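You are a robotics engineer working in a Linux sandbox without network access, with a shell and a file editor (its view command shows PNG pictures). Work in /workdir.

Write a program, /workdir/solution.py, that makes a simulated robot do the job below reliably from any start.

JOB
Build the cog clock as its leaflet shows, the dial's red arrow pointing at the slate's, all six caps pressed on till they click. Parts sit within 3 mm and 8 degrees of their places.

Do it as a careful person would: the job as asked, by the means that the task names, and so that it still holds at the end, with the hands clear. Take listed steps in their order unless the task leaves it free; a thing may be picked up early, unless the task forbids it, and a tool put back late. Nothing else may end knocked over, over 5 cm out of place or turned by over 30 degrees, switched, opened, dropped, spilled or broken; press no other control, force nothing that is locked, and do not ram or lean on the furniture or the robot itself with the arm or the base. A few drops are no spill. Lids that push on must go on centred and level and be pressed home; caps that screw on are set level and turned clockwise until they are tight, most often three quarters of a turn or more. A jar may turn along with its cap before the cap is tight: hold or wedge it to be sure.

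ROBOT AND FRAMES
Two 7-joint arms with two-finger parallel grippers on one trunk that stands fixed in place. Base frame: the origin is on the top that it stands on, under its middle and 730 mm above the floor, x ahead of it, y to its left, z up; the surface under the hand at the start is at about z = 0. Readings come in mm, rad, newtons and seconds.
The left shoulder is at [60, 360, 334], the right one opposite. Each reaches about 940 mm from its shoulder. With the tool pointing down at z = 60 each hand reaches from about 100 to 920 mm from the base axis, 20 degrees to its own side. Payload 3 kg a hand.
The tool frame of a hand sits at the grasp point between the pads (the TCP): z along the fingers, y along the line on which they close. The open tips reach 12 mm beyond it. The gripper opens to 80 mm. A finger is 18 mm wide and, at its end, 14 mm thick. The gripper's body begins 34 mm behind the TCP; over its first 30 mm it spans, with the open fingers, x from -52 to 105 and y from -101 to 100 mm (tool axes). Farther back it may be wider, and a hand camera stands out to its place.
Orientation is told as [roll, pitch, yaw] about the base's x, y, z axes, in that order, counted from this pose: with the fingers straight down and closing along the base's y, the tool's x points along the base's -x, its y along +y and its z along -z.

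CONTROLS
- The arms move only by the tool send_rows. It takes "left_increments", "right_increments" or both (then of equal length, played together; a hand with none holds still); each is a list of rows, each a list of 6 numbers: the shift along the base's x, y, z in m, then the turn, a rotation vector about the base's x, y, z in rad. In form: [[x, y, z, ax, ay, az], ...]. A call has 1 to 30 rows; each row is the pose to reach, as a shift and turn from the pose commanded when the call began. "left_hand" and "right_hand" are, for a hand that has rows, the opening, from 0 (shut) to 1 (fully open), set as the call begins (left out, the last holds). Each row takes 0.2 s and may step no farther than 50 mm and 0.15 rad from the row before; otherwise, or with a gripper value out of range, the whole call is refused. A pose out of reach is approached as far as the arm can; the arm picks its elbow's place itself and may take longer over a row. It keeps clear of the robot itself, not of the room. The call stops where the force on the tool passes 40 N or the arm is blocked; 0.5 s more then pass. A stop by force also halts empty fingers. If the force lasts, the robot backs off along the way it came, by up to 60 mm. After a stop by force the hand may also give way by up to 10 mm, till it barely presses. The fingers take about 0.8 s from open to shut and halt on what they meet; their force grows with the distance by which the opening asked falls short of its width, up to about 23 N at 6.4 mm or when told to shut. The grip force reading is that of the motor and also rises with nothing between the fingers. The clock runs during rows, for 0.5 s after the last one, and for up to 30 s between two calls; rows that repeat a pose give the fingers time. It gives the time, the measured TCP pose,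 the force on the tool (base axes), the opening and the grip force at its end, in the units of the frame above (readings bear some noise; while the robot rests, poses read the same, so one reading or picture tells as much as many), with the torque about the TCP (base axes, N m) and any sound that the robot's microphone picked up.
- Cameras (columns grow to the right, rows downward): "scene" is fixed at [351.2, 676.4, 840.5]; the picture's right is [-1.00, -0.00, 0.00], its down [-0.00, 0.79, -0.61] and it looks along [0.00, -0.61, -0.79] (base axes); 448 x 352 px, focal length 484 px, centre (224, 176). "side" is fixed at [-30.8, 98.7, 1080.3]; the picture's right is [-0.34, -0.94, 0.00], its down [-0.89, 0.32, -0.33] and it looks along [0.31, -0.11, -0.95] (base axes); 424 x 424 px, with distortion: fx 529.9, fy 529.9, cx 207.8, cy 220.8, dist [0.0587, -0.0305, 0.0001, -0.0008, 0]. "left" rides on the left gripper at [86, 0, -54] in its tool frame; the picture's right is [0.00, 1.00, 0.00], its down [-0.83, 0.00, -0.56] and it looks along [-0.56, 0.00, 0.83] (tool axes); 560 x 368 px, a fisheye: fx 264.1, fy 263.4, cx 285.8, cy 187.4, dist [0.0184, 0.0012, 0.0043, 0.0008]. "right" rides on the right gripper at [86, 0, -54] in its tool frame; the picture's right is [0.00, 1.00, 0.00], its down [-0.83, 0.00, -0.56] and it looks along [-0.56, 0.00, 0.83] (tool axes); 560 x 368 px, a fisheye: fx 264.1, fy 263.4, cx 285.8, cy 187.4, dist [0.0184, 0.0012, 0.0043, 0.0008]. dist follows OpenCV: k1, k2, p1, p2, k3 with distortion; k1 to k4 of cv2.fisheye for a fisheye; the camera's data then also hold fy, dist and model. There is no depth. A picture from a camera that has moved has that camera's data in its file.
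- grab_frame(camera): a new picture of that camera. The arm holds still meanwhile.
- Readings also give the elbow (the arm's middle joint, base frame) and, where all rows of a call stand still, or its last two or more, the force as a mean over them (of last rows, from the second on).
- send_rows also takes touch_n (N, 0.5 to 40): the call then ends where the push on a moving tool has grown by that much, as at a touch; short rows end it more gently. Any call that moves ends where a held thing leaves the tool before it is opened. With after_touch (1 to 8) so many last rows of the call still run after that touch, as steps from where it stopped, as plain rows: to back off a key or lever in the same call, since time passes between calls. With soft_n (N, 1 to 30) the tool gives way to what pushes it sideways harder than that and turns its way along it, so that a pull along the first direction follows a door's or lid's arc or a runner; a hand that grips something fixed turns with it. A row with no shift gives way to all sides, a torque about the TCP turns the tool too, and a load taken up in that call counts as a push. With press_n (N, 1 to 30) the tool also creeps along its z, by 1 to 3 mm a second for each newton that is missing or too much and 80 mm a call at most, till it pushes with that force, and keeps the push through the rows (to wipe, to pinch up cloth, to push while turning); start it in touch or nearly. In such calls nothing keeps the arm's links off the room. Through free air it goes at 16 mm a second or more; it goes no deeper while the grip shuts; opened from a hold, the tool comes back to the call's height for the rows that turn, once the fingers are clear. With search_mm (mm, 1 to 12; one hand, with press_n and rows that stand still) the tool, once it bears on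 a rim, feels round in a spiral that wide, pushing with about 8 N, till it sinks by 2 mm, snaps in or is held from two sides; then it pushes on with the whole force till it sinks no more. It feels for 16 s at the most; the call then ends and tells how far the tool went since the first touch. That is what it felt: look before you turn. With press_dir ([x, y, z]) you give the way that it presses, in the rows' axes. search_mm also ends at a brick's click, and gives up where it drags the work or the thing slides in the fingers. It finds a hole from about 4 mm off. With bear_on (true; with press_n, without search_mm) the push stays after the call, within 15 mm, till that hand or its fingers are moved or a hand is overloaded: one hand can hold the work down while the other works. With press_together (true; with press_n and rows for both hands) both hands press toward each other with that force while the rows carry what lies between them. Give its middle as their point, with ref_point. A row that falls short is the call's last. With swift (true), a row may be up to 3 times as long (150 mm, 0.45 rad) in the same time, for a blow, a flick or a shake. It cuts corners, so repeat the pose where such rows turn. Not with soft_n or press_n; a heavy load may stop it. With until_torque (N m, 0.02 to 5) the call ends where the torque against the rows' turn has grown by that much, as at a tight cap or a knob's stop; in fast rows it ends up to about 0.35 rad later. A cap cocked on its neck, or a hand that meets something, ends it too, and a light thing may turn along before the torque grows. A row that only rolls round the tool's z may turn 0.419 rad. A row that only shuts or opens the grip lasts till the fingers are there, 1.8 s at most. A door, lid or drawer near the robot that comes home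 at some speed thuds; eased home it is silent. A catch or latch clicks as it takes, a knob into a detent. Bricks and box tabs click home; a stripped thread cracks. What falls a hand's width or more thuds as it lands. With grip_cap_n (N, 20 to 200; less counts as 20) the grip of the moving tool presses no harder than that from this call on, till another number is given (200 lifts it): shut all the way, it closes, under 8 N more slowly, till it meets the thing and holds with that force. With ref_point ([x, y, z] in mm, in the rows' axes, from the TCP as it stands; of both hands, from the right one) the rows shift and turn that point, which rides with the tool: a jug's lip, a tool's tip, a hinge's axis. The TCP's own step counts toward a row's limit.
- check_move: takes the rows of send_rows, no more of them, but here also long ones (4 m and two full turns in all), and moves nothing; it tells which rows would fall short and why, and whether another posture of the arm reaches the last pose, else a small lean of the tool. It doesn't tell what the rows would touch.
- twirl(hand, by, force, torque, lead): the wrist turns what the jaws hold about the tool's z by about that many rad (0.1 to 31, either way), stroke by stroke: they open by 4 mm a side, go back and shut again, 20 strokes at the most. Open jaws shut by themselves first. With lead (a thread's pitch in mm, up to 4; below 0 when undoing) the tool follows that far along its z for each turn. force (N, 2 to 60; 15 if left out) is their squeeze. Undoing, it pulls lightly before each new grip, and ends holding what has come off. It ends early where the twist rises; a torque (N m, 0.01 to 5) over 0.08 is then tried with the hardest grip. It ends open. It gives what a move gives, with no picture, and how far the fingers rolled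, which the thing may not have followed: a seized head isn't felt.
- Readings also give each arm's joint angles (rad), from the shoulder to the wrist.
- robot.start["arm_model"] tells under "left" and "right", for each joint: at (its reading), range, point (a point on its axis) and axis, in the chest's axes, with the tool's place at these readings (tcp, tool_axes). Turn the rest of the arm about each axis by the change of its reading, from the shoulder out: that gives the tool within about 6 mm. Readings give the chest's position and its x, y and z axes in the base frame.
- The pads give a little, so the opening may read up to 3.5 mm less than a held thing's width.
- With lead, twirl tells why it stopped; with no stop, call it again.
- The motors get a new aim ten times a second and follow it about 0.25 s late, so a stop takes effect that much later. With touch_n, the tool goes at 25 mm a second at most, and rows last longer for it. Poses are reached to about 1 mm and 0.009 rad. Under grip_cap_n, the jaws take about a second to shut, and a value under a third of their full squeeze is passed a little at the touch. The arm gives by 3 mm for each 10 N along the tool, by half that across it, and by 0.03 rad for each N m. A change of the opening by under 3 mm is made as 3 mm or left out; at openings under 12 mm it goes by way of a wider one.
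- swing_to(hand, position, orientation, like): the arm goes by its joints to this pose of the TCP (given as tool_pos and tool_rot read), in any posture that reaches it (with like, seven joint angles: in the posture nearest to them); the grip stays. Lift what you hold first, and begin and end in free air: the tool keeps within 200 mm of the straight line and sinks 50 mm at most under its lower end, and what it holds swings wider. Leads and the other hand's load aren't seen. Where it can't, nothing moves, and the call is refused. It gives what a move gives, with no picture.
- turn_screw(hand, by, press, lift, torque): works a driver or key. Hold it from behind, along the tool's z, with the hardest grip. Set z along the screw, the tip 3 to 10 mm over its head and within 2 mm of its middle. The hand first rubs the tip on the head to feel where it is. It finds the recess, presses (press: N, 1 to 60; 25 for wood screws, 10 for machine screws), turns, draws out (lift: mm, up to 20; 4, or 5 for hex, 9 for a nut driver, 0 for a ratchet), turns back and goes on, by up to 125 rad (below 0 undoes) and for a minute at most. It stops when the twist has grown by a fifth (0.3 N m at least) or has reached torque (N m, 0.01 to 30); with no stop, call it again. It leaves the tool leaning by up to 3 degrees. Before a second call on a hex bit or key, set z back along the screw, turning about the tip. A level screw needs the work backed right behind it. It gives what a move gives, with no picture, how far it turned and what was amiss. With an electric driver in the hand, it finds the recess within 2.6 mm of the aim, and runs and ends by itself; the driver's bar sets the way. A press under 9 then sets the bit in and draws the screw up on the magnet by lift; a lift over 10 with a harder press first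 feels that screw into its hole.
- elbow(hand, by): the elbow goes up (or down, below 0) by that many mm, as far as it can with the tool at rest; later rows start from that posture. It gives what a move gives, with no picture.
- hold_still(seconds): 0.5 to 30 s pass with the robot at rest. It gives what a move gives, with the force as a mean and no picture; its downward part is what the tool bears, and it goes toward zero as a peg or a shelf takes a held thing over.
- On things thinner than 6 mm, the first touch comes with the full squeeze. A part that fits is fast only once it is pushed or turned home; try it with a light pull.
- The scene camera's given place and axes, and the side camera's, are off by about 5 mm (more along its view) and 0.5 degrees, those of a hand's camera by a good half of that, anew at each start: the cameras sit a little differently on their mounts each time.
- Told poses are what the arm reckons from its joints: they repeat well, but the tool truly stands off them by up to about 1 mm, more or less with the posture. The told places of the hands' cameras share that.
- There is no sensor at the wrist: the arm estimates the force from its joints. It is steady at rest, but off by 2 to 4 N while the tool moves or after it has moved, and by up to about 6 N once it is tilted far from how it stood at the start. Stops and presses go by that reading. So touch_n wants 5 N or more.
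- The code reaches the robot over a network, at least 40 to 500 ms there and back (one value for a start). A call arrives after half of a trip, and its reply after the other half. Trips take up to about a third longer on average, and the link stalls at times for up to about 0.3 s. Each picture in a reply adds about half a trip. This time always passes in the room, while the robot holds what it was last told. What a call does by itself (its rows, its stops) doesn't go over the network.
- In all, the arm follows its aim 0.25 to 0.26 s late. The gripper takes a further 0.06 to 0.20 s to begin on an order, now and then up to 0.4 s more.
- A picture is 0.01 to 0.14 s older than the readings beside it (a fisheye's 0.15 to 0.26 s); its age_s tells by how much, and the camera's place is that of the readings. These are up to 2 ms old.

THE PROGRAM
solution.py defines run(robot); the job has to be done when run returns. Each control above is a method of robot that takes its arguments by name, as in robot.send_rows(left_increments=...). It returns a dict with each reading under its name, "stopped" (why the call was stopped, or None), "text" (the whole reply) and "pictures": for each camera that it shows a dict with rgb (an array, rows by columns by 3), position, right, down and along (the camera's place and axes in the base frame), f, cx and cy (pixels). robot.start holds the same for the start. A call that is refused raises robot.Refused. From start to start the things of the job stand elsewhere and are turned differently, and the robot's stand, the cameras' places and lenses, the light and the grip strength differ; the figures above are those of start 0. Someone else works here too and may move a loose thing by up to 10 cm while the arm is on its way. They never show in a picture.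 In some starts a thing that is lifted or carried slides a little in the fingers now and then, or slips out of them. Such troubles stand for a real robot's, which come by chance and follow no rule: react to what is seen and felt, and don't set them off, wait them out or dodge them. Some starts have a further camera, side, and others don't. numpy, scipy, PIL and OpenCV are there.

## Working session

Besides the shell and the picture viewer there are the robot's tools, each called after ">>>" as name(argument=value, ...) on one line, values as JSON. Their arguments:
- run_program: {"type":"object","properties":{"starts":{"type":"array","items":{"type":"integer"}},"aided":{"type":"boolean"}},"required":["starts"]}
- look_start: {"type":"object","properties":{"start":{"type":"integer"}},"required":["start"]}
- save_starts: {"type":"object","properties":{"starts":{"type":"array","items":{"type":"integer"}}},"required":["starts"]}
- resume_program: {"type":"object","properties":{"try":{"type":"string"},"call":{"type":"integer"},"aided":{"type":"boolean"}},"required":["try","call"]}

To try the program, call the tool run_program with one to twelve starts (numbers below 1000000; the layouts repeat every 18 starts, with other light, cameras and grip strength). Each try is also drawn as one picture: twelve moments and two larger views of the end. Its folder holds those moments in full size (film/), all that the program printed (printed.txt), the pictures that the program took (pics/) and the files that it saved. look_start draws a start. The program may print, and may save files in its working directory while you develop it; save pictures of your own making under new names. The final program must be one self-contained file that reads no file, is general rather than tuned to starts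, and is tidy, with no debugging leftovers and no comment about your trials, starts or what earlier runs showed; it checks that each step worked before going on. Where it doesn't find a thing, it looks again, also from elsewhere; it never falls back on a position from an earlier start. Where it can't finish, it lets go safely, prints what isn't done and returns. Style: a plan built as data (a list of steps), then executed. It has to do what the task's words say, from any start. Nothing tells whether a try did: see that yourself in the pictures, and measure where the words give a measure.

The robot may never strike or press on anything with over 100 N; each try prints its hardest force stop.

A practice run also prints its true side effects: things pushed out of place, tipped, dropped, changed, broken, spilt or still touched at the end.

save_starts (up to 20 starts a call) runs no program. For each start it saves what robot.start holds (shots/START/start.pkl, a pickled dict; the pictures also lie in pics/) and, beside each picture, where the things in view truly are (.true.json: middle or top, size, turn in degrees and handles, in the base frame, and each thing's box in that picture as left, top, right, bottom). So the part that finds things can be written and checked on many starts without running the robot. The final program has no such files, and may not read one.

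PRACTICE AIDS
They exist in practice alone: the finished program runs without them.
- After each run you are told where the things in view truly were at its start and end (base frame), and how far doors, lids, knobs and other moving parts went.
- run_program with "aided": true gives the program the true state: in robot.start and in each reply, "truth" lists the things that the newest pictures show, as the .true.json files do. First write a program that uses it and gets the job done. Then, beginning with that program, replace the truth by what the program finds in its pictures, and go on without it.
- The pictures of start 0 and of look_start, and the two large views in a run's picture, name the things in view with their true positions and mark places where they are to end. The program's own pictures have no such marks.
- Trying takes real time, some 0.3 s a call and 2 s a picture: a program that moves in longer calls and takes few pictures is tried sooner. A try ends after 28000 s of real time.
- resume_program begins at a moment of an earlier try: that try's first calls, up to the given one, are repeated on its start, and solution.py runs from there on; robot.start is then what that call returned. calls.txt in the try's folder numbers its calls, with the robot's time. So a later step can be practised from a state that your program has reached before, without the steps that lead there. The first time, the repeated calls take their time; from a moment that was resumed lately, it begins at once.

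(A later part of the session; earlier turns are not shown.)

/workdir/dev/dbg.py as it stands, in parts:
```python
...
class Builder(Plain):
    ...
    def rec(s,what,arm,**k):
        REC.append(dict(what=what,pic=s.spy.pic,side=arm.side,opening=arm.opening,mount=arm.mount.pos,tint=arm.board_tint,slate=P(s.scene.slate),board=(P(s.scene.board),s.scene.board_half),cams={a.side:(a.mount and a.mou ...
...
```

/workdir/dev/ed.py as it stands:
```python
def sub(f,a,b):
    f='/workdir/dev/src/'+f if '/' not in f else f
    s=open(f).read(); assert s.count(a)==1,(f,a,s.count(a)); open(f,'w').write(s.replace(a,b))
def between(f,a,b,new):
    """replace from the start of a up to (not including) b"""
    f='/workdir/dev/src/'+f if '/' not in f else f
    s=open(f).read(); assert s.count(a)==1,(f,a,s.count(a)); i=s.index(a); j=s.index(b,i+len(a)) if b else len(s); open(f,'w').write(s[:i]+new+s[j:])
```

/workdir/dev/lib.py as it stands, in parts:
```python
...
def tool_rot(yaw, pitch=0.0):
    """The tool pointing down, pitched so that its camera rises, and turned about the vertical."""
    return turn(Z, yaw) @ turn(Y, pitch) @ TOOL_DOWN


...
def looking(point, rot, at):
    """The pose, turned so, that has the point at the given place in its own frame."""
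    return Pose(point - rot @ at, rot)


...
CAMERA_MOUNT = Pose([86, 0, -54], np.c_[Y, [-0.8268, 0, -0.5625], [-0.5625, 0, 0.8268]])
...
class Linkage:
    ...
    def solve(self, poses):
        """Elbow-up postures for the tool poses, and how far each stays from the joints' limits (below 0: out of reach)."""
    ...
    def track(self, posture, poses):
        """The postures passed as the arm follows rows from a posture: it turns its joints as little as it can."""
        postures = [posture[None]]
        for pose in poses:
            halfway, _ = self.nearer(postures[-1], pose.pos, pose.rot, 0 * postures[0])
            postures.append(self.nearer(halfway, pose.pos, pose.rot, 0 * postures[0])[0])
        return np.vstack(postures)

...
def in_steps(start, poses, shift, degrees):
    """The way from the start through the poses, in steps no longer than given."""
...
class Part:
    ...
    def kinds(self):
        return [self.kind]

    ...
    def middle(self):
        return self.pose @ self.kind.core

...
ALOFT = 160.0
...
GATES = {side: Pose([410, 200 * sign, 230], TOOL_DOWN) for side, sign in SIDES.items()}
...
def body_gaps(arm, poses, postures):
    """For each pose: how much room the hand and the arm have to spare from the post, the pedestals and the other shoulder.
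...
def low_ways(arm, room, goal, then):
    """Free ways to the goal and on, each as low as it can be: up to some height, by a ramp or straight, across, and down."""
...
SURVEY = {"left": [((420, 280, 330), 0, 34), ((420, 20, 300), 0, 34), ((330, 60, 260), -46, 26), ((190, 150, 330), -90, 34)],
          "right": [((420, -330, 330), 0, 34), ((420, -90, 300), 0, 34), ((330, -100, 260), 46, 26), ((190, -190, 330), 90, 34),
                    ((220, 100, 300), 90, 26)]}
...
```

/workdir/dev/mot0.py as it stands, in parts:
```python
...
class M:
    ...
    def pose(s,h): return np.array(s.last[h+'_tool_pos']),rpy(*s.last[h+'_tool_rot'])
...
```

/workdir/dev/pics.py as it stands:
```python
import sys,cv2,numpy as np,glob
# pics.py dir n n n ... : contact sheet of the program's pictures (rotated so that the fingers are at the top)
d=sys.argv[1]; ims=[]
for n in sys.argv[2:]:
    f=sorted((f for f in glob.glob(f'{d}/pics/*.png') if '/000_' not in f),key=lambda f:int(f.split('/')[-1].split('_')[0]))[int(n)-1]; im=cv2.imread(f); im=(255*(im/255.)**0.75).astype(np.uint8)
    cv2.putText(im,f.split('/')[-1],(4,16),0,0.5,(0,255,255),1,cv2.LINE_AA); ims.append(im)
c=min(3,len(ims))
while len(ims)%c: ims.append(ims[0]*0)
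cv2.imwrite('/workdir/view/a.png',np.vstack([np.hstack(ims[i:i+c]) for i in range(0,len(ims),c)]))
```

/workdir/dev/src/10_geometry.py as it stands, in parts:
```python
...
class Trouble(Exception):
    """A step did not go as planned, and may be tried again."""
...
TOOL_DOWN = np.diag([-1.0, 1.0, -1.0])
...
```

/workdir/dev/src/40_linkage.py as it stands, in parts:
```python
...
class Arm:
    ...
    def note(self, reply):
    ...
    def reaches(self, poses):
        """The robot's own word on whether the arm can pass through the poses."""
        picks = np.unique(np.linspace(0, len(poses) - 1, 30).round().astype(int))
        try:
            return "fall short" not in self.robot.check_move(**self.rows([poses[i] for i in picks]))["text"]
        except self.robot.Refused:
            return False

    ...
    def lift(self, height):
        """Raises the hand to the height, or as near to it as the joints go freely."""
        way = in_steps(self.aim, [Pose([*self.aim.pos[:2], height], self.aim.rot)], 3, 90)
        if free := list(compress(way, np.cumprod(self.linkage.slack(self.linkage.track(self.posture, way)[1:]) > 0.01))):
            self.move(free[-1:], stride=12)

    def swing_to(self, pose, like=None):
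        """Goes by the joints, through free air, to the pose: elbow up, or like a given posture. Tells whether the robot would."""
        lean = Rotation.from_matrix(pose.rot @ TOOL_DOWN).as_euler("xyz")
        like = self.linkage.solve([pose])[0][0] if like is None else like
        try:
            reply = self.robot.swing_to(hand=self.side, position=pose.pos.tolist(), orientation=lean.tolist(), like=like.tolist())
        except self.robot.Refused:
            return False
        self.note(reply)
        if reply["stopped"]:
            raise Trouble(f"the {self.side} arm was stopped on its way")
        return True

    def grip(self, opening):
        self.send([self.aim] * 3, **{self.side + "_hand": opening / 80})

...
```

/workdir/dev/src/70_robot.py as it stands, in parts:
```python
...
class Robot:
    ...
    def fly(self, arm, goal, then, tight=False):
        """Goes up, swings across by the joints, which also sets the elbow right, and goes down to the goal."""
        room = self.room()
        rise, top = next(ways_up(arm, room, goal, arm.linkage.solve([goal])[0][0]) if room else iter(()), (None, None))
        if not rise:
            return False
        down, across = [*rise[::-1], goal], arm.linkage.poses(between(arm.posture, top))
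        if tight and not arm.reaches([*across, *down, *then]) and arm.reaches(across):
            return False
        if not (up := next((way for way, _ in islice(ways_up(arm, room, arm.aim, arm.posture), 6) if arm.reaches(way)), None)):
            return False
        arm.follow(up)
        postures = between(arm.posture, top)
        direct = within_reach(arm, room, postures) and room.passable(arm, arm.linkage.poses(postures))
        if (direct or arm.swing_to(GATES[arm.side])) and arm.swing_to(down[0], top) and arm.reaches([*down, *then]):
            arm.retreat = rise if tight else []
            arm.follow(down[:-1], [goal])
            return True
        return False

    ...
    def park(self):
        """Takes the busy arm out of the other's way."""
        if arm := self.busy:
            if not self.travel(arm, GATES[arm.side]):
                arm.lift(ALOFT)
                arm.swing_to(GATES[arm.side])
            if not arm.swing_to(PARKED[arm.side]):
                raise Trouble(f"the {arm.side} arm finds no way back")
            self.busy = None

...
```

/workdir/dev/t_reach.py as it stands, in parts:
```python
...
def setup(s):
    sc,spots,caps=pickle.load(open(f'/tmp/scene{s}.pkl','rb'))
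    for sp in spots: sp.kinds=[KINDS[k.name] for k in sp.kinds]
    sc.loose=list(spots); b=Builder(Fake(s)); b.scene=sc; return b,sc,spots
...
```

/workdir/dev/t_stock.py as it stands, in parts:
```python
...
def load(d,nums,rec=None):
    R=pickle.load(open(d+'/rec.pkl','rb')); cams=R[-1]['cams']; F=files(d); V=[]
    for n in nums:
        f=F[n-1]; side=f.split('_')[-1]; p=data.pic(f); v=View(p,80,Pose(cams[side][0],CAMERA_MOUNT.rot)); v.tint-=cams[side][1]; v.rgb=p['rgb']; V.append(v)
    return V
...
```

```bash
cd /workdir && for s in 17 9 8; do cut -c1-190 runs/033_start$s/log.txt; done; sed -n 60,260p dev/src/50_scene.py
```

```text
 stock 33 19 slate [315.9, -51.2, 24.0] -90.0
END 39 p8 t 58 cpu 7
 stock 33 17 slate [314.8, 0.6, 24.0] -90.0
 examine 53 p10 [-25.9, 208.5, 5.0] 10 -> ('cap', [-22.6, 207.1, 6.0], 'tilt 0') 1s
  # 55 check (row 12: the arm would meet the robot's body; short by 13.0 mm and 0.105 rad; another post
  # 56 check (row 12: the arm would meet the robot's body; short by 13.0 mm and 0.105 rad; another post
 take 68 cap 4320 ('left', 15.1, 'hub', [-3.3, -0.0, 11.6], 'tilt', 40, 'yaw', -148, 'j', [0.1, 0.0, 2.9]) p11 sh0.78 d[0.0, -0.7] 16s
  # 71 swing_to REFUSED it found no way there; nothing moved
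  # 73 swing_to REFUSED it found no way there; nothing moved
  # 75 swing_to REFUSED it found no way there; nothing moved
  # 77 swing_to REFUSED it found no way there; nothing moved
  # 79 swing_to REFUSED it found no way there; nothing moved
  # 81 swing_to REFUSED it found no way there; nothing moved
  # 83 swing_to REFUSED it found no way there; nothing moved
  # 85 swing_to REFUSED it found no way there; nothing moved
  # 87 swing_to REFUSED it found no way there; nothing moved
  # 89 swing_to REFUSED it found no way there; nothing moved
  # 91 swing_to REFUSED it found no way there; nothing moved
  # 93 swing_to REFUSED it found no way there; nothing moved
  # 95 swing_to REFUSED it found no way there; nothing moved
  # 97 swing_to REFUSED it found no way there; nothing moved
  # 99 swing_to REFUSED it found no way there; nothing moved
  # 101 swing_to REFUSED it found no way there; nothing moved
  # 103 swing_to REFUSED it found no way there; nothing moved
  # 105 swing_to REFUSED it found no way there; nothing moved
  # 107 swing_to REFUSED it found no way there; nothing moved
  # 109 swing_to REFUSED it found no way there; nothing moved
  # 111 swing_to REFUSED it found no way there; nothing moved
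  # 113 swing_to REFUSED it found no way there; nothing moved
  # 120 send_rows {'touch_n': 7} [375.5, 534.0, 16.9] F [-0.2, 1.5, -1.8] w 15.1 touch 
 aside 122 [379.7, 531.5, 6.0] tilt 0
 examine 132 p13 [-32.5, 111.3, 5.0] 10 -> ('cap', [-29.3, 111.5, 6.0], 'e[-0.3, 0.5, 0.0] tilt 0/0 ey 0.0') 1s
  # 133 check (row 10: the arm would meet the robot's body; short by 5.0 mm and 0.14 rad; no clear postu
  # 134 check (row 10: the arm would meet the robot's body; short by 5.0 mm and 0.14 rad; another postur
  # 139 check (row 4: the arm would meet the robot's body; short by 35.0 mm and 0.0 rad; no clear postur
 take 151 cap 4320 ('left', 14.8, 'hub', [-7.3, -0.0, 11.6], 'tilt', 56, 'yaw', 153, 'j', [0.3, 0.0, 2.9]) p14 sh0.63 d[-0.2, -0.7] 77s
  # 154 swing_to REFUSED it found no way there; nothing moved
  # 156 swing_to REFUSED it found no way there; nothing moved
  # 158 swing_to REFUSED it found no way there; nothing moved
 aside 167 [459.5, 451.0, 6.6] tilt 4
END 173 p14 t 462 cpu 333
 stock 33 19 slate [370.7, 20.0, 24.0] -87.8
 examine 42 p10 [3.9, 238.8, 5.0] 10 -> ('cap', [5.6, 236.2, 6.0], 'e[0.7, 0.2, 0.0] tilt 0/0 ey 0.0') 1s
  # 49 check (row 15: the arm would meet the robot's body; short by 20.0 mm and 0.122 rad; no clear pos
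  # 50 check (row 15: the arm would meet the robot's body; short by 20.0 mm and 0.122 rad; another post
  # 54 check (row 6: the arm would meet the robot's body; short by 6.0 mm and 0.0 rad; no clear posture
  # 55 check (row 4: the arm would meet the robot's body; short by 24.0 mm and 0.0 rad; no clear postur
  # 56 check (row 4: the arm would meet the robot's body; short by 24.0 mm and 0.0 rad; another posture
  # 60 check (row 4: the arm would meet the robot's body; short by 24.0 mm and 0.0 rad; no clear postur
  # 61 check (row 6: the arm would meet the robot's body; short by 10.0 mm and 0.0 rad; another posture
  # 62 check (row 6: the arm would meet the robot's body; short by 10.0 mm and 0.0 rad; another posture
  NEAR POST left [172.9, 117.4, 66.4, 36.3, 56.8, 17.8, -0.9, 49.8] 12.1 [2.0, 0.2, 0.1, 2.9, -0.2, 0.8, 0.0]
  NEAR POST left [172.4, 116.9, 66.1, 36.2, 56.9, 18.0, -1.5, 49.9] 12.1 [2.0, 0.2, 0.1, 2.9, -0.2, 0.8, 0.0]
  NEAR POST left [172.9, 117.4, 66.7, 37.0, 57.8, 18.9, -1.2, 50.1] 13.1 [2.0, 0.2, 0.1, 2.9, -0.2, 0.8, 0.0]
 take 75 cap 4224 ('left', 14.9, 'hub', [-5.9, -0.0, 10.6], 'tilt', 46, 'yaw', -129, 'j', [0.2, 0.0, 3.0]) p11 sh0.86 d[0.7, -0.5] 14s
  # 78 swing_to REFUSED it found no way there; nothing moved
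  # 80 swing_to REFUSED it found no way there; nothing moved
  # 82 swing_to REFUSED it found no way there; nothing moved
  # 84 swing_to REFUSED it found no way there; nothing moved
  # 86 swing_to REFUSED it found no way there; nothing moved
  # 88 swing_to REFUSED it found no way there; nothing moved
  # 90 swing_to REFUSED it found no way there; nothing moved
  # 92 swing_to REFUSED it found no way there; nothing moved
  # 94 swing_to REFUSED it found no way there; nothing moved
  # 96 swing_to REFUSED it found no way there; nothing moved
  # 103 send_rows {'touch_n': 7} [380.4, 552.3, 17.5] F [-0.3, 1.0, 0.9] w 14.9 touch 
 aside 105 [380.4, 555.8, 6.0] tilt 0
END 111 p11 t 211 cpu 100
def arrow_redness(slate, views):
    """How red the views show the reddest spot about where the arrow of a slate at this pose would be."""
    points = Grid(slate, (-14, 58), (15, 80), 1.0).points
    return cv2.blur(np.float32(blend([rectified(view, points) for view in views])[..., 0]), (5, 5)).max()


def largest(mask):
    _, labels, stats, _ = cv2.connectedComponentsWithStats(np.uint8(mask))
    return labels == 1 + stats[1:, cv2.CC_STAT_AREA].argmax() if len(stats) > 1 else mask


def rectangle_distance(pose, half, points):
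    """How far points lie outside a level rectangle; below 0 inside it."""
    beyond = np.abs((pose.inv @ points)[..., :2]) - half
    return np.linalg.norm(np.maximum(beyond, 0), axis=-1) + np.minimum(beyond.max(axis=-1), 0)


@dataclass(eq=False)
class Spot:
    """Something that has not been seen from close by: the kinds that it may be, the room it takes, and how far off it may lie."""
    kinds: list
    middle: np.ndarray
    hull: np.ndarray
    weight: float
    spread: int = 10


@dataclass(eq=False)
class Part:
    """A part whose kind and pose are known."""
    kind: Kind
    pose: Pose
    weight = 1.0

    @property
    def kinds(self):
        return [self.kind]

    @property
    def middle(self):
        return self.pose @ self.kind.core

    @property
    def hull(self):
        return self.pose @ self.kind.hull

    @property
    def overturned(self):
        """Whether it is a wheel or dial that stands on its hub."""
        return self.kind in DISCS and self.pose.tilt > 90

    def carried(self, by):
        return Part(self.kind, by @ self.pose)

    def head_up(self):
        """A spacer is alike at both ends, so the upper one counts as its head."""
        flipped = self.kind.family == "spacer" and self.pose.tilt > 90
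        return Part(self.kind, self.pose.turned(turn(self.pose.rot[:, 0], 180), self.middle)) if flipped else self


class Scene:
    """What is known of the board, the slate, the surroundings and the parts."""

    def __init__(self, views):
        self.loose, self.seated, self.slate, self.stale = [], [], None, False
        self.find_board(views)
        self.find_surroundings(views)

    @property
    def built(self):
        return [part.carried(self.slate) for part in self.seated]

    def unseated(self, kinds):
        return [kind for kind in kinds if sum(part.kind is kind for part in self.seated) < kind.count]

    def find_board(self, views):
        grid = Grid(Pose(), (-100, -800), (800, 800), 2.5)
        layers = [rectified(view, grid.at_height(BOARD_TOP)) for view in views]
        share = blend([(np.linalg.norm(colours[..., :2], axis=2) < 0.09, weight) for colours, weight in layers])
        mask = largest(cv2.morphologyEx(np.uint8(share[..., 0] > 0.5), cv2.MORPH_OPEN, np.ones((7, 7))))
        if mask.sum() * grid.cell ** 2 < 5e4:
            raise Trouble("the board is not in sight")
        centre, size, degrees = cv2.minAreaRect(np.float32(grid.points[mask][:, :2]))
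        self.board, self.board_half = Pose([*centre, BOARD_TOP], turn(Z, wrap(degrees, 90))), np.sort(size) / 2
        for axis, sign in [(0, -1), (0, 1), (1, -1), (1, 1)] * 2:
            self.fit_board_side(views, axis, sign)
        beside = (self.board_distance(grid.points) > 15) & (self.board_distance(grid.points) < 70)
        self.table_tint = np.median(blend(layers)[beside & (sum(weight for _, weight in layers) > 0)][:, :2], axis=0)

    def fit_board_side(self, views, axis, sign):
        out, side = sign * np.eye(3)[axis], Shape(6.0)
        middle, along = out * self.board_half[axis], np.eye(3)[1 - axis] * self.board_half[1 - axis]
        side.edge(middle - along, middle + along, Z, out, Shape.SMOOTH)
        ways = freedom([10 * self.board.rot @ out], [2 * Z][axis:])
        moved = self.board.inv @ Fit(side, self.board, views, ways, ROBOT_BLOCKERS).refine(6, 4, 3).pose
        outward = (moved @ middle - middle) @ out
        self.board = self.board @ Pose(out * outward / 2, turn(Z, moved.yaw / 2))
        self.board_half[axis] += outward / 2

    def find_surroundings(self, views):
        """Measures how far the table reaches to each side, and where the leaflet stands behind the board."""
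        grid = Grid(self.board, (-520, -760), (420, 760), 3.0)
        table = np.zeros(grid.points.shape[:2], bool)
        for view in views:
            green = (np.linalg.norm(view.tint - self.table_tint, axis=2) < 0.08) & view.unhidden()
            pixels = view.project(grid.at_height(0))
            table |= (sample(np.float32(green), pixels) > 0.9) & view.in_frame(pixels)
        table = cv2.morphologyEx(np.uint8(table), cv2.MORPH_OPEN, np.ones((3, 3))) > 0
        across = grid.ys[table[np.abs(grid.xs) < self.board_half[0]].mean(axis=0) > 0.3]
        along = grid.xs[table[:, np.abs(grid.ys) < self.board_half[1]].mean(axis=1) > 0.15]
        self.table_low, self.table_high = np.array([along.min(), across.min()]), np.array([along.max(), across.max()])
        behind = grid.xs - self.board_half[0]
        covered = largest((table[(behind > 75) & (behind < 120)].mean(axis=0) < 0.2)[None] & (np.abs(grid.ys) < self.board_half[1] + 60))[0]
        feet = (table[:, covered] * np.where(behind < 75, grid.xs, 0)[:, None]).max(axis=0) + grid.cell
        slope, foot = siegelslopes(np.maximum(feet, self.board_half[0]), grid.ys[covered])
        self.leaflet = self.board @ Pose([foot, 0, -BOARD_TOP], turn(Z, -np.degrees(np.arctan(slope))))
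        self.leaflet_span = grid.ys[covered].min(), grid.ys[covered].max()

    def board_distance(self, points):
        return rectangle_distance(self.board, self.board_half, points)

    def ground(self, points, margin=0.0):
        """The height of the table, the board, the slate or a seated wheel under points."""
        height = np.where(self.board_distance(points) < margin, BOARD_TOP, 0.0)
        if self.slate is not None:
            height[rectangle_distance(self.slate, SLATE_HALF, points) < margin] = SLATE_TOP
        for kind, foot in [(part.kind, self.slate @ part.pose.pos) for part in self.seated if part.kind in DISCS]:
            over = np.linalg.norm((points - foot)[..., :2], axis=-1) < kind.reach + margin
            height[over] = np.maximum(height[over], foot[2] + DISC)
        return height

    def expect(self, part, spread=10):
        """Notes that a part should have come to rest under the place where it was last."""
        drop = Z * (self.ground(part.middle[None])[0] - part.hull[:, 2].min())
        self.loose.append(Spot([part.kind], part.middle + drop, part.hull + drop, 2.0, spread))

    def blockers(self):
        """What may hide the edges of a part."""
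        found = [(Solid.box([*-self.board_half + 1, -BOARD_TOP], [*self.board_half - 1, -1]), self.board), *ROBOT_BLOCKERS]
        if self.slate is not None:
            found.append((Solid.box([*-SLATE_HALF + 3, -12], [*SLATE_HALF - 3, -1]), self.slate))
        return found + [(solid, part.pose) for part in self.built for solid in part.kind.shape.solids]

    def find_slate(self, views):
        """Finds the slate anywhere on the board. Tells whether it was found."""
        grid = Grid(self.board, -self.board_half - 160, self.board_half + 160, 3.0)
        layers = [rectified(view, grid.at_height(SLATE_TOP)) for view in views]
        image = np.float32(blend([(np.where((c[..., 1] > 0.05) & (c[..., 0] < -0.1), 1, -1), weight) for c, weight in layers])[..., 0])
        patch, tries = Grid(Pose(), (-150, -150), (151, 151), grid.cell), []
        for degrees in range(0, 180, 3):
            distance = rectangle_distance(Pose(rot=turn(Z, degrees)), SLATE_HALF, patch.points)
            score = cv2.filter2D(image, -1, np.float32(-np.sign(distance) * (distance > -25) * (distance < 12)))
            tries.append((score.max(), degrees, grid.at_height(SLATE_TOP).reshape(-1, 3)[score.argmax()]))
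        _, degrees, centre = max(tries, key=lambda t: t[0])
        poses = [Pose(centre, self.board.rot @ turn(Z, degrees + half)) for half in (0, 180)]
        pose = max(poses, key=lambda pose: arrow_redness(pose, views) + (self.slate is not None and pose.near(self.slate, 300, 90)))
        fit = Fit(SLATE, pose, views, FLAT, play=1).refine(8, 6, 4, 3, 3).judge()
        if fit.share > 0.28:
            self.slate = fit.pose
        return fit.share > 0.28

    def open_ground(self, points):
        """Which points lie on the table or the board, clear of the slate, the leaflet and the robot."""
        local, paper = (self.board.inv @ points)[..., :2], self.leaflet.inv @ points
        clear = np.all((local > self.table_low + 8) & (local < self.table_high - 8), axis=-1)
        beside = np.maximum(self.leaflet_span[0] - paper[..., 1], paper[..., 1] - self.leaflet_span[1])
        clear &= (paper[..., 0] < -3) | (beside > 10 + paper[..., 0])
        clear &= rectangle_distance(self.slate, SLATE_HALF, points) > 3
        for solid, pose in ROBOT_BLOCKERS:
            clear &= solid.distance(pose.inv @ points) > 2
        return clear

    def spots(self, views, grid):
        """Places in the grid where something lies, each with the kinds of part that it may be."""
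        points = grid.at_height(self.ground(grid.points) + 5)
        free, found = self.open_ground(points), []
        layers = [rectified(view, points) for view in views]
        tint = blend(layers)[..., :2]
        for kind in sorted(self.unseated(DISCS), key=lambda kind: -rim_match(kind, tint, free, grid.cell).max()):
            match = rim_match(kind, tint, free, grid.cell)
            centre = points.reshape(-1, 3)[match.argmax()]
            if match.max() > 0.3:
                found.append(Spot([kind], centre, kind.hull + centre - 5 * Z, 1.0))
                free &= ~grid.near(centre, kind.reach + 8)
        contrast = blend([(standing_out(colours, free & (weight > 0), round(8 / grid.cell)), weight) for colours, weight in layers])
        strength = np.linalg.norm(contrast, axis=2) * free
        count, labels = cv2.connectedComponents(np.uint8(strength > 0.8))
        for label in range(1, count):
            blob = labels == label
            if blob.sum() * grid.cell ** 2 > 40 and strength[blob].max() > 1.1:
                core = blob & (strength >= np.median(strength[blob]))
                bright = contrast[core][:, 2].mean() > -0.3
                likeness = [kind.colour.likeness(tint[core]).mean() * (kind.colour is not (BLACK if bright else PEARL)) for kind in SMALL]
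                if max(likeness) > 0.15:
                    kinds, cells = [kind for kind, like in zip(SMALL, likeness) if like > 0.7 * max(likeness)], points[blob]
                    hull = np.vstack([cells[::2] + Z * (z - 5) for z in np.arange(max(kind.height for kind in kinds), 0, -8)])
                    weight = max(likeness) * min(1, len(cells) * grid.cell ** 2 / 150)
                    found.append(Spot(kinds, points[core].mean(axis=0), hull, weight))
        return found
```

```bash
cd /workdir && sed -n '68,72p;111,120p' runs/033_start9/calls.txt | tr '\n' ';'; echo; sed -n '150,165p' runs/033_start9/calls.txt | tr '\n' ';'; echo;  sed -n '75,79p;94,103p' runs/033_start8/calls.txt | tr '\n' ';'; echo; sed -n '848,866p;1637,1644p' runs/029_start9/calls.txt | tr '\n' ';'; grep -c REFUSED runs/029_start9/log.txt runs/030_start8/log.txt runs/027_start9/log.txt runs/025_start9/log.txt; cd dev;  python - <<'EOF'
from t_reach import *
np.set_printoptions(precision=2)
for run,lo,hi in (('033_start9',55,120),('033_start9',140,165),('033_start8',60,103)):
    print(run)
    for n,side,q,poses,q2,end in pickle.load(open(f'/workdir/runs/{run}/moves.pkl','rb')):
        if lo<=n<=hi: print(n,poses[0][0].round(),'->',poses[-1][0].round(),len(poses),q,'->',q2)
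b,sc,spots=setup(17); print([(s.kinds[0].name,s.middle.round(),round(s.weight,2)) for s in spots if s.middle[0]<100])
EOF
```

```text
68 107.1 s send_rows;69 109.3 s send_rows;70 116.0 s check_move;71 124.0 s check_move;72 134.9 s check_move;111 369.8 s check_move;112 370.1 s check_move;113 370.3 s check_move;114 372.3 s send_rows;115 373.9 s swing_to;116 378.2 s swing_to;117 378.5 s check_move;118 379.2 s check_move;119 379.5 s check_move;120 380.5 s swing_to;

75 105.4 s send_rows;76 107.4 s send_rows;77 113.9 s check_move;78 121.8 s check_move;79 130.1 s check_move;94 201.5 s send_rows;95 203.2 s send_rows;96 204.4 s send_rows;97 204.6 s check_move;98 206.9 s send_rows;99 209.1 s swing_to;100 209.2 s check_move;101 211.0 s swing_to;
848 1244.9 s send_rows;849 1253.6 s check_move;850 1262.5 s check_move;851 1271.3 s check_move;852 1279.8 s check_move;853 1286.8 s check_move;854 1291.5 s swing_to;855 1294.2 s swing_to;856 1294.5 s check_move;857 1296.3 s send_rows;858 1297.4 s send_rows;859 1300.6 s send_rows;860 1302.1 s send_rows;861 1303.9 s send_rows;862 1304.4 s check_move;863 1306.1 s send_rows;864 1307.9 s swing_to;865 1308.2 s check_move;866 1309.8 s send_rows;1637 2287.7 s swing_to;1638 2287.9 s check_move;1639 2289.7 s send_rows;1640 2290.8 s send_rows;1641 2294.0 s send_rows;1642 2295.6 s send_rows;1643 2297.4 s send_rows;1644 2298.0 s check_move;runs/029_start9/log.txt:5
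runs/030_start8/log.txt:1
runs/027_start9/log.txt:10
runs/025_start9/log.txt:22
033_start9
61 [-43. 194. 160.] -> [-43. 194.  55.] 6 [ 2.22 -0.31  0.09  2.91 -0.17  1.22 -0.17] -> [ 2.15  0.12  0.1   2.89 -0.29  0.83 -0.05]
69 [-27. 205.  42.] -> [-43. 194. 160.] 6 [ 2.17  0.15  0.05  2.93 -0.35  0.76 -0.02] -> [ 2.22 -0.3   0.08  2.9  -0.17  1.23 -0.18]
118 [375. 535. 160.] -> [375. 534.  57.] 6 [-0.71 -0.21  0.05  2.87  1.35  0.67  0.77] -> [-0.69  0.2   0.04  2.74  1.71  0.64  0.33]
033_start9
144 [-44. 148. 160.] -> [-44. 148.  51.] 6 [ 2.48 -0.24  0.11  2.96 -0.83  1.22 -0.39] -> [ 2.46  0.26  0.06  2.84 -1.07  1.01 -0.04]
152 [-22. 138.  44.] -> [-44. 148. 160.] 6 [ 2.41  0.28  0.02  2.85 -1.18  0.99 -0.01] -> [ 2.48 -0.23  0.11  2.96 -0.83  1.22 -0.39]
163 [457. 456. 160.] -> [457. 456.  59.] 6 [-0.39  0.03 -0.14  2.63  1.22  1.    0.58] -> [-0.4   0.35 -0.11  2.53  1.41  0.96  0.32]
033_start8
64 [241. 207. 160.] -> [376. 201. 160.] 6 [ 1.62 -0.31 -0.41  2.98 -0.96  1.26 -0.36] -> [ 1.39 -0.1  -0.57  2.78 -1.25  1.07 -0.52]
68 [-10. 217. 160.] -> [-10. 217.  53.] 6 [ 2.09 -0.3   0.05  2.93 -0.08  1.31 -0.07] -> [ 2.04  0.15  0.07  2.9  -0.14  0.9  -0.  ]
76 [  4. 235.  42.] -> [-10. 217. 160.] 6 [ 2.05  0.17  0.04  2.96 -0.16  0.82  0.  ] -> [ 2.08 -0.3   0.05  2.93 -0.08  1.32 -0.08]
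101 [398. 341. 160.] -> [380. 553.  58.] 9 [ 0.22 -0.08  0.15  2.72 -0.86  1.06 -0.55] -> [-0.24  0.24 -0.09  2.7  -1.7   0.73 -0.28]
[('cap', array([  14., -197.,    5.]), 1.0), ('tall spacer', array([ 93., 260.,   5.]), 0.85), ('cap', array([95., 76.,  5.]), 1.0)]
```

```bash
cd /workdir && sed -n '88,97p' runs/033_start9/calls.txt | tr '\n' ';'; echo; sed -n '84,92p' runs/033_start8/calls.txt | tr '\n' ';'; echo;  grep REFUSED runs/02[579]_start9/log.txt runs/030_start8/log.txt | cut -c1-70 | awk '{print $1,$3}' | tr '\n' ' '; python - <<'EOF'
import pickle,sys
sys.path.insert(0,'dev')
R=pickle.load(open('runs/031_start17/rec.pkl','rb'))
EOF
grep -n "stock" runs/031_start17/log.txt
```

```text
88 272.3 s check_move;89 280.5 s check_move;90 288.2 s check_move;91 298.1 s check_move;92 309.6 s check_move;93 313.8 s swing_to;94 317.0 s swing_to;95 317.2 s check_move;96 318.9 s send_rows;97 320.1 s send_rows;
84 165.2 s check_move;85 172.6 s check_move;86 180.4 s check_move;87 187.2 s check_move;88 190.8 s swing_to;89 193.5 s swing_to;90 193.7 s check_move;91 195.9 s send_rows;92 196.9 s send_rows;
runs/025_start9/log.txt: 814 runs/025_start9/log.txt: 816 runs/025_start9/log.txt: 818 runs/025_start9/log.txt: 820 runs/025_start9/log.txt: 822 runs/025_start9/log.txt: 824 runs/025_start9/log.txt: 826 runs/025_start9/log.txt: 828 runs/025_start9/log.txt: 830 runs/025_start9/log.txt: 832 runs/025_start9/log.txt: 834 runs/025_start9/log.txt: 836 runs/025_start9/log.txt: 838 runs/025_start9/log.txt: 840 runs/025_start9/log.txt: 842 runs/025_start9/log.txt: 844 runs/025_start9/log.txt: 846 runs/025_start9/log.txt: 848 runs/025_start9/log.txt: 850 runs/025_start9/log.txt: 852 runs/025_start9/log.txt: 854 runs/025_start9/log.txt: 856 runs/027_start9/log.txt: 710 runs/027_start9/log.txt: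 732 runs/027_start9/log.txt: 734 runs/027_start9/log.txt: 736 runs/027_start9/log.txt: 738 runs/027_start9/log.txt: 818 runs/027_start9/log.txt: 835 runs/027_start9/log.txt: 837 runs/027_start9/log.txt: 839 runs/027_start9/log.txt: 841 runs/029_start9/log.txt: 850 runs/029_start9/log.txt: 852 runs/029_start9/log.txt: 854 runs/029_start9/log.txt: 856 runs/029_start9/log.txt: 1639 runs/030_start8/log.txt: 726 2: stock 33 19 slate [315.7, -51.3, 24.0] -90.0
263: stock 1144 1 slate [318.7, -52.4, 24.0] -89.8
```

```bash
cd /workdir/dev && cat data.py | head -50; ls; ls ../runs/033_start17/pics | head -30 | tr '\n' ' '
```

```text
import glob,json,numpy as np,cv2
def survey_dir(s): return sorted(d for n in ('008','009','010') for d in glob.glob(f'/workdir/runs/{n}_start{s}'))[-1]
def pic(path):
    p=json.load(open(path+'.json')); p['rgb']=cv2.imread(path+'.png')[...,::-1].copy(); return p
def survey(s):
    return [(f.split('_')[-1][:-4],f[:-4]) for f in sorted(glob.glob(survey_dir(s)+'/pics/*.png')) if '/000_' not in f]
def truth(s):
    seen={}
    for f in sorted(glob.glob(f'/workdir/shots/{s}/pics/*.true.json')):
        for t in json.load(open(f))['things']: seen[(t['name'],tuple(t['centre']))]=t
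    return [seen[k] for k in sorted(seen)]
import pickle,os
def mounts(s):
    import lib
    f=f'/tmp/mount{s}.pkl'
    if not os.path.exists(f):
        pickle.dump({h:lib.find_mount(pic([p for a,p in survey(s) if a==h][0]),80).pos for h in('left','right')},open(f,'wb'))
    return {h:lib.Pose(p,lib.CAMERA_MOUNT.rot) for h,p in pickle.load(open(f,'rb')).items()}
def views(s):
    import lib
    m=mounts(s); out=[]
    for h,f in survey(s):
        p=pic(f); v=lib.View(p,80,m[h]); v.rgb=p['rgb']; v.side=h; out.append(v)
    return out
def balanced(s):
    import lib
    V=views(s)
    for h in('left','right'):
        t=lib.commonest_tint(np.vstack([v.board_tint() for v in V if v.side==h]))
        for v in V:
            if v.side==h: v.tint=v.tint-t
    return V
def looks(d):
    """yields scene, [(kinds,middle,weight,views,truth)]"""
    import lib
    D=pickle.load(open(d+'/looks.pkl','rb')); sc=lib.Scene.__new__(lib.Scene); sc.loose=[]; sc.seated=[]
    for k,v in D['scene'].items(): setattr(sc,k,lib.Pose(*v) if k in('board','slate','leaflet') else v)
    files=sorted(f[:-4] for f in glob.glob(d+'/pics/*.png') if '/000_' not in f)
    n=sum(len(s[3]) for s in D['spots']); files=files[len(files)-n:]; out=[]
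    for kinds,mid,w,rec in D['spots']:
        vs=[]; T=[]
        for (num,truth),side,opening in rec:
            f=files.pop(0); assert side in f
            p=pic(f); v=lib.View(p,opening,lib.Pose(D['arms'][side][0]+[-0.1,0,-0.6],lib.CAMERA_MOUNT.rot)); v.tint-=D['arms'][side][1]; v.rgb=p['rgb']; vs.append(v); T=truth
        if len(vs)==2:
            t=min(T,key=lambda t: np.linalg.norm(mid[:2]-t['centre'][:2]))
            out.append(([lib.KINDS[k] for k in kinds],mid,w,vs,t if np.linalg.norm(mid[:2]-t['centre'][:2])<22 else None))
    return sc,out
def look_dirs(): return sorted(glob.glob('/workdir/runs/01[45]_*'),key=lambda d:int(d.split('start')[1]))
def true_pose(t,kind):
ba_slate.py
brief.py
build.py
data.py
dbg.py
draw.py
ed.py
gather.py
geo.py
hard.pkl
lib.py
mot.py
mot0.py
pics.py
recs.py
scan1.py
scan2.py
scanview.py
selfmap.py
sheet.py
src
src_018
survey_old.py
t_align.py
t_bias.py
t_conf.py
t_edge.py
t_flip.py
t_hard.py
t_ik.py
t_moves.py
t_opts.py
t_orc.py
t_p10.py
t_p2.py
t_p3.py
t_p4.py
t_p5.py
t_p6.py
t_p7.py
t_p8.py
t_p9.py
t_picks.py
t_push.py
t_q.py
t_reach.py
t_rec.py
t_self.py
t_self2.py
t_self3.py
t_self4.py
t_self5.py
t_self6.py
t_self7.py
t_shape.py
t_show.py
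t_slide.py
t_spots.py
t_stand.py
t_stock.py
t_survey.py
t_terms.py
t_why.py
touch1.py
truth_tab.py
x_elbow.py
x_glide.py
x_near.py
x_o2.py
x_oracle.py
x_shift.py
000_left.json 000_left.png 000_right.json 000_right.png 000_scene.json 000_scene.png 000_side.json 000_side.png 010_left.json 010_left.png 013_left.json 013_left.png 017_left.json 017_left.png 020_left.json 020_left.png 029_right.json 029_right.png 032_right.json 032_right.png 036_right.json 036_right.png 039_right.json 039_right.png 
```

```bash
cd /workdir && grep -m1 -H " stock" runs/02[5-9]*/log.txt runs/03*/log.txt | awk '{print substr($1,6,12),$3,$4}' | tr '\n' ';'; head -3 runs/033_start17/log.txt; sed -n '20,36p' runs/033_start17/calls.txt | tr '\n' ';'; python dev/pics.py runs/033_start17 3 4 7 8; cat dev/t_stock.py
```

```text
025_start4/l 33 20;025_start9/l 33 17;026_start0/l 33 19;026_start10/ 33 21;026_start12/ 33 17;026_start2/l 33 19;027_start0/l 33 19;027_start1/l 33 19;027_start10/ 33 19;027_start9/l 33 17;028_start3/l 33 18;029_start0/l 33 19;029_start10/ 33 20;029_start5/l 33 19;029_start9/l 33 17;030_start13/ 33 19;030_start6/l 33 20;030_start7/l 33 19;030_start8/l 33 19;031_start14/ 33 20;031_start15/ 33 19;031_start16/ 33 19;031_start17/ 33 19;032_start17/ 33 19;033_start17/ 33 19;033_start8/l 33 19;033_start9/l 33 17; stock 33 19 slate [315.9, -51.2, 24.0] -90.0
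END 39 p8 t 58 cpu 7
20 29.8 s swing_to;21 31.7 s swing_to;22 32.0 s check_move;23 34.4 s send_rows;24 34.6 s grab_frame;25 35.2 s check_move;26 37.8 s send_rows;27 38.0 s grab_frame;28 38.5 s check_move;29 41.0 s send_rows;30 41.3 s grab_frame;31 41.8 s check_move;32 44.3 s send_rows;33 44.6 s grab_frame;34 50.9 s send_rows;35 51.2 s check_move;36 52.8 s send_rows;from t_reach import *
import glob,cv2
def files(d): return sorted((f[:-4] for f in glob.glob(f'{d}/pics/*.png') if '/000_' not in f),key=lambda f:int(f.split('/')[-1].split('_')[0]))
def load(d,nums,rec=None):
    R=pickle.load(open(d+'/rec.pkl','rb')); cams=R[-1]['cams']; F=files(d); V=[]
    for n in nums:
        f=F[n-1]; side=f.split('_')[-1]; p=data.pic(f); v=View(p,80,Pose(cams[side][0],CAMERA_MOUNT.rot)); v.tint-=cams[side][1]; v.rgb=p['rgb']; V.append(v)
    return V
if __name__=='__main__':
    d='/workdir/runs/023_start4'; V=load(d,range(1,9)); sc=Scene(V); sc.find_slate(V); print([f.split('/')[-1] for f in files(d)[:10]])
    for nums in (range(1,9),range(65,74)):
        V=load(d,nums); grid=Grid(sc.board,sc.table_low,sc.table_high,2.0); print([ (s.kinds[0].name[:9],*s.middle[:2].round()) for s in sc.spots(V,grid) if s.kinds[0] in DISCS or s.middle[0]>400])
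        pts=grid.at_height(17); t=blend([rectified(v,pts) for v in V])[...,:2]; r=np.linalg.norm(pts[...,:2]-[442,-215],axis=2); ring=np.abs(r-21.5)<2
        print(np.round(100*np.percentile(t[ring],[10,50,90],axis=0)).tolist(),TEAL.likeness(t[ring]).mean(),TEAL.likeness(t[np.abs(r-31.5)<2]).mean())
```

View /workdir/view/a.png

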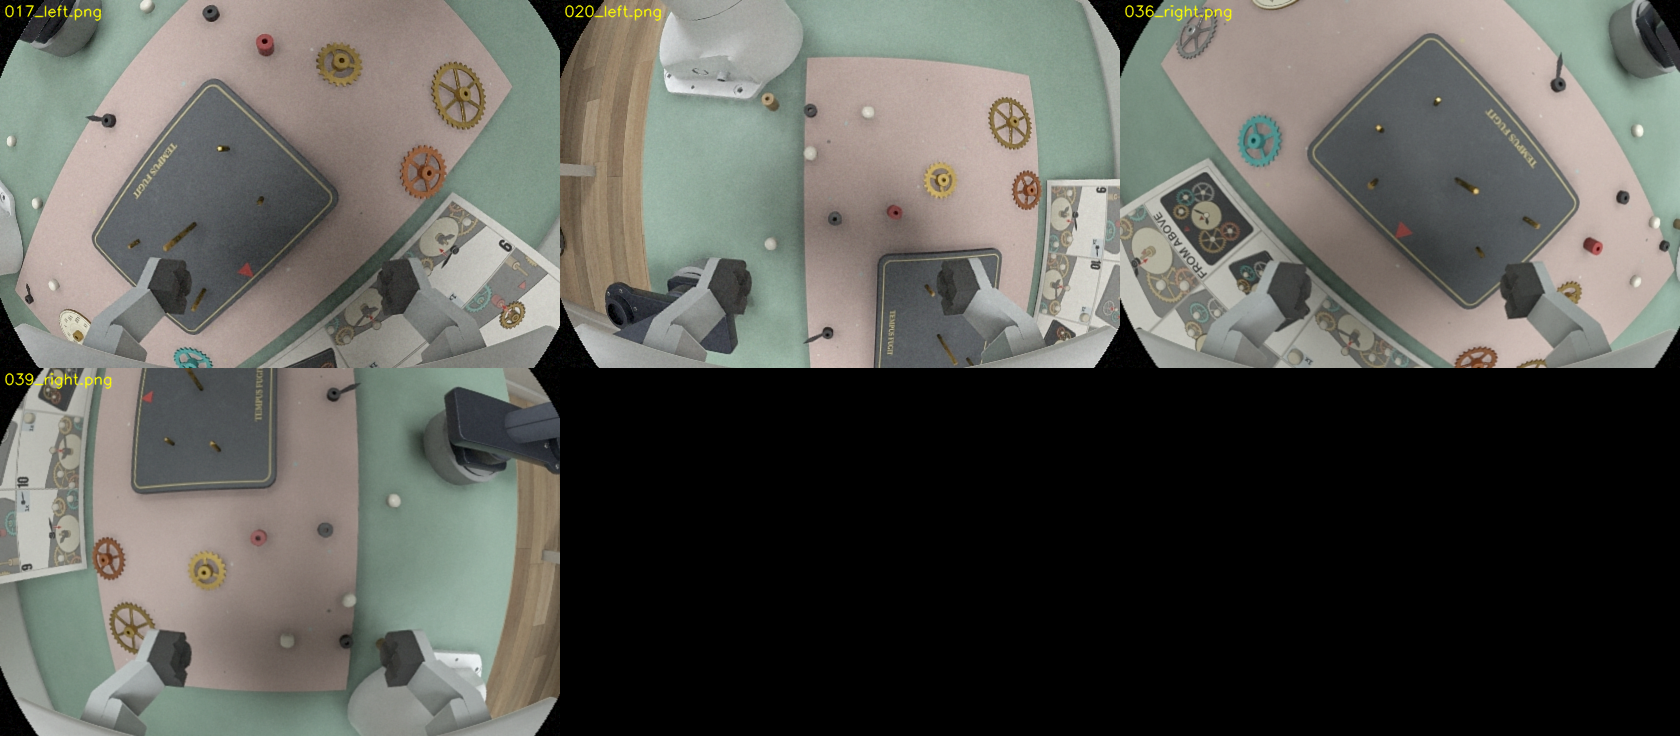

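```bash
cd /workdir/dev && cat > t_p11.py <<'EOF'
from t_p5 import *
b,sc,spots=setup(17); sc.loose=[]
for arm in b.arms:
    arm.aim=GATES[arm.side]; arm.posture=arm.linkage.solve([arm.aim])[0][0]; arm.opening=80
    S=SURVEY[arm.side]
    for k,(position,yaw,pitch) in enumerate(S):
        alts=[(position,yaw,pitch)]+([((x,y,z),yw,p) for x,y,z,yw,p in [(190,-150,330,90,34),(190,-130,330,90,34),(210,-150,330,90,34),(200,-150,300,90,34),(190,-150,300,90,26),(210,-190,330,90,34),(220,-190,300,90,26)]] if arm.side=='right' and k==3 else [])
        keep=None
        for a in alts:
            g=looking(np.array(a[0]),tool_rot(*a[1:]),CAMERA_MOUNT.pos); q,s=arm.linkage.solve([g]); w=next(low_ways(arm,None,g,[]),None)
            print(arm.side,a,'body',body_gaps(arm,[g],q).round(),'slack',s,q[0],bool(w))
            if w and not keep: keep=g,arm.linkage.track(arm.posture,in_steps(arm.aim,[*w,g],40,10))[-1]
        if keep: arm.aim,arm.posture=keep
EOF
timeout 100 python t_p11.py
```

```text
left ((420, 280, 330), 0, 34) body [190.] slack [0.83] [0.15 0.07 0.   2.21 0.09 1.45 0.12] True
left ((420, 20, 300), 0, 34) body [108.] slack [1.16] [0.58 0.37 0.01 1.88 0.32 1.41 0.46] True
left ((330, 60, 260), -46, 26) body [114.] slack [0.85] [0.83 0.21 0.   2.18 0.01 1.2  0.02] True
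left ((190, 150, 330), -90, 34) body [44.] slack [0.39] [ 1.23 -0.32 -0.01  2.65 -0.2   1.38 -0.25] True
right ((420, -330, 330), 0, 34) body [199.] slack [0.81] [0.06 0.05 0.   2.23 0.03 1.46 0.04] True
right ((420, -90, 300), 0, 34) body [134.] slack [1.02] [0.48 0.27 0.01 2.02 0.27 1.39 0.37] True
right ((330, -100, 260), 46, 26) body [132.] slack [0.75] [ 0.78  0.14 -0.    2.29 -0.01  1.17 -0.02] True
right ((190, -190, 330), 90, 34) body [-2.] slack [0.28] [ 1.19 -0.44 -0.01  2.76 -0.22  1.39 -0.29] False
right ((190, -150, 330), 90, 34) body [-1.] slack [0.39] [ 1.23 -0.32 -0.01  2.65 -0.2   1.38 -0.25] False
right ((190, -130, 330), 90, 34) body [-1.] slack [0.45] [ 1.24 -0.26 -0.01  2.59 -0.19  1.38 -0.24] False
right ((210, -150, 330), 90, 34) body [14.] slack [0.41] [ 1.18 -0.3  -0.01  2.63 -0.22  1.37 -0.29] True
right ((200, -150, 300), 90, 34) body [6.] slack [0.37] [ 1.2  -0.24 -0.01  2.67 -0.22  1.29 -0.26] False
right ((190, -150, 300), 90, 26) body [-1.] slack [0.32] [ 1.21 -0.33 -0.01  2.72 -0.17  1.19 -0.27] False
right ((210, -190, 330), 90, 34) body [12.] slack [0.3] [ 1.14 -0.42 -0.01  2.74 -0.25  1.38 -0.32] True
right ((220, -190, 300), 90, 26) body [20.] slack [0.24] [ 1.09 -0.42 -0.01  2.79 -0.23  1.18 -0.36] True
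right ((220, 100, 300), 90, 26) body [20.] slack [1.19] [ 1.31  0.36 -0.    1.85 -0.12  1.37 -0.21] True
```

```bash
cd /workdir && cat > /tmp/e.py <<'EOF'
from ed import *
sub('70_robot.py','((190, -190, 330), 90, 34)','((220, -170, 320), 90, 34)')
sub('70_robot.py','''        if (direct or arm.swing_to(GATES[arm.side])) and arm.swing_to(down[0], top) and arm.reaches([*down, *then]):
''','''        if (direct or arm.swing_to(GATES[arm.side], tries=25)) and arm.swing_to(down[0], top, tries=3) and arm.reaches([*down, *then]):
''')
sub('70_robot.py','''                arm.lift(ALOFT)
                arm.swing_to(GATES[arm.side])
''','''                arm.lift(ALOFT)
                arm.swing_to(GATES[arm.side], tries=25)
''')
between('40_linkage.py','    def swing_to(','    def grip(','''    def swing_to(self, pose, like=None, tries=1):
        """Goes by the joints, through free air, to the pose: elbow up, or like a given posture. Tells whether the robot would.

        Its search for a way round its own body does not succeed every time.
        """
        lean = Rotation.from_matrix(pose.rot @ TOOL_DOWN).as_euler("xyz")
        like = self.linkage.solve([pose])[0][0] if like is None else like
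        for _ in range(tries):
            with suppress(self.robot.Refused):
                reply = self.robot.swing_to(hand=self.side, position=pose.pos.tolist(), orientation=lean.tolist(), like=like.tolist())
                self.note(reply)
                if reply["stopped"]:
                    raise Trouble(f"the {self.side} arm was stopped on its way")
                return True
        return False

''')
EOF
PYTHONPATH=/workdir/dev python /tmp/e.py; sed -n 1,45p dev/src/10_geometry.py; cat dev/src/55_recognition.py
```

```text
from dataclasses import dataclass, replace
from functools import cache, cached_property, partial
from itertools import chain, compress, islice, product

import cv2
import numpy as np
from scipy.spatial.distance import cdist
from scipy.spatial.transform import Rotation
from scipy.stats import siegelslopes


class Stuck(Exception):
    """The job can't be finished."""


class Trouble(Exception):
    """A step did not go as planned, and may be tried again."""


class Slip(Trouble):
    """A part left the fingers unbidden."""

    def __init__(self, part):
        super().__init__(f"the {part.kind.name} slipped out of the fingers")
        self.part = part


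# ---------------------------------------------------------------- geometry

X, Y, Z = np.eye(3)
TOOL_DOWN = np.diag([-1.0, 1.0, -1.0])


def unit(v):
    return v / (np.linalg.norm(v, axis=-1, keepdims=True) + 1e-12)


def turn(axis, degrees):
    return Rotation.from_rotvec(np.radians(degrees) * unit(np.asarray(axis, float))).as_matrix()


def rotvec(rot):
    return Rotation.from_matrix(rot).as_rotvec()




# ---------------------------------------------------------------- telling parts and their poses


def resting_turns(kind):
    """The rotations at which the round body of a part may rest on level ground."""
    if kind in DISCS:
        yaws = np.arange(0, kind.period, 12) if kind.family == "wheel" else [0]
        return [turn(Z, yaw) @ turn(X, flip) for yaw in yaws for flip in (0, 180)]
    lying = [turn(Z, yaw) @ turn(X, 90) for yaw in range(0, 360 if kind.family == "cap" else 180, 20)]
    return [np.eye(3), *lying] + [turn(X, 180)] * (kind.family == "cap")


def settled(kind, rot, middle, ground):
    """The pose at which a part, turned so and with its hub over the middle, touches the ground."""
    pose = Pose(middle - rot @ kind.core, rot)
    hull = pose @ kind.hull
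    return pose.shifted(Z * np.max(ground(hull) - hull[:, 2]))


def part_fit(kind, pose, views, ways, blockers=(), play=0.8, doubt=0.0):
    return Fit(kind.shape, pose, views, ways, blockers, None if kind.family == "dial" else kind.colour, play, doubt)


def body_fits(scene, kind, spot, views):
    """The best fits of a part without its blade: flat on each level nearby, or leaning on a step between two."""
    middle = spot.middle
    around = middle + np.c_[np.vstack([circle(kind.reach + 6), circle(spot.spread)]), np.zeros(48)]
    levels, uphill = np.unique(scene.ground(around)), (around - middle).T @ scene.ground(around)
    body = replace(kind, shape=hub(kind.hub, kind.height), hull=drum(kind.hub, 0, kind.height)) if kind.family == "hand" else kind
    flat = [(settled(body, rot, middle, lambda _: level), FLAT, 0.02 * (rot[2, 2] < 0.9)) for level in levels for rot in resting_turns(kind)]
    leans = [turn(np.cross(uphill, Z), degrees) for degrees in ((10, 20) if kind in DISCS else (15, 30, 45)) if len(levels) > 1]
    leaning = [(settled(body, lean @ rot, middle, lambda _: level), FREE, 0.05) 
               for level in levels[:-1] for lean in leans for rot in resting_turns(kind) if rot[2, 2] > 0 or kind in SMALL]
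    fits = [part_fit(body, pose, views, ways, scene.blockers(), doubt=doubt).seek(spot.spread) for pose, ways, doubt in flat + leaning]
    return best((fit.refine(4, 3, 3, 2).judge() for fit in best(fits, 12)), 4)


def spun_fits(kind, fit):
    """The best fits of a dial or hand among all its turns about the axis that a fit has found."""
    flips = [np.eye(3)] + [turn(X, 180)] * (kind.family == "hand")
    poses = [fit.pose.turned(fit.pose.rot @ turn(Z, yaw) @ flip @ fit.pose.rot.T, fit.pose @ kind.core) for yaw in range(0, 360, 6) for flip in flips]
    fits = best((part_fit(kind, pose, fit.views[-1:], fit.ways, fit.blockers).judge(2.5) for pose in poses), 3)
    return [part_fit(kind, spun.pose, fit.views, fit.ways, fit.blockers, doubt=fit.doubt).refine(5, 4, 3, 2).judge() for spun in fits]


def convincing(kind, fit):
    return fit.share > (0.27 if kind.colour.dark else 0.38)


def recognise(scene, kinds, spot, views):
    """The loose part that the views show at the spot, or None."""
    found = []
    for kind in scene.unseated(kinds):
        fits = body_fits(scene, kind, spot, views)
        if kind.period == 360:
            fits = [spun for fit in fits[:2] for spun in spun_fits(kind, fit)]
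        fits += [part_fit(kind, fit.pose, views, FREE, fit.blockers, doubt=0.05).refine(5, 4, 3, 3, 2, 2).judge() for fit in best(fits, 3)]
        for fit in fits:
            part = Part(kind, fit.pose)
            apart = all(np.linalg.norm(part.middle - other.middle) > 8 for other in scene.built)
            sunk = np.max(scene.ground(part.hull, -4) - part.hull[:, 2], initial=0)
            if convincing(kind, fit) and apart and sunk < 4:
                found.append((fit.net, part.carried(Pose(sunk * Z))))
    return max(found, key=lambda entry: entry[0])[1].head_up() if found else None
```

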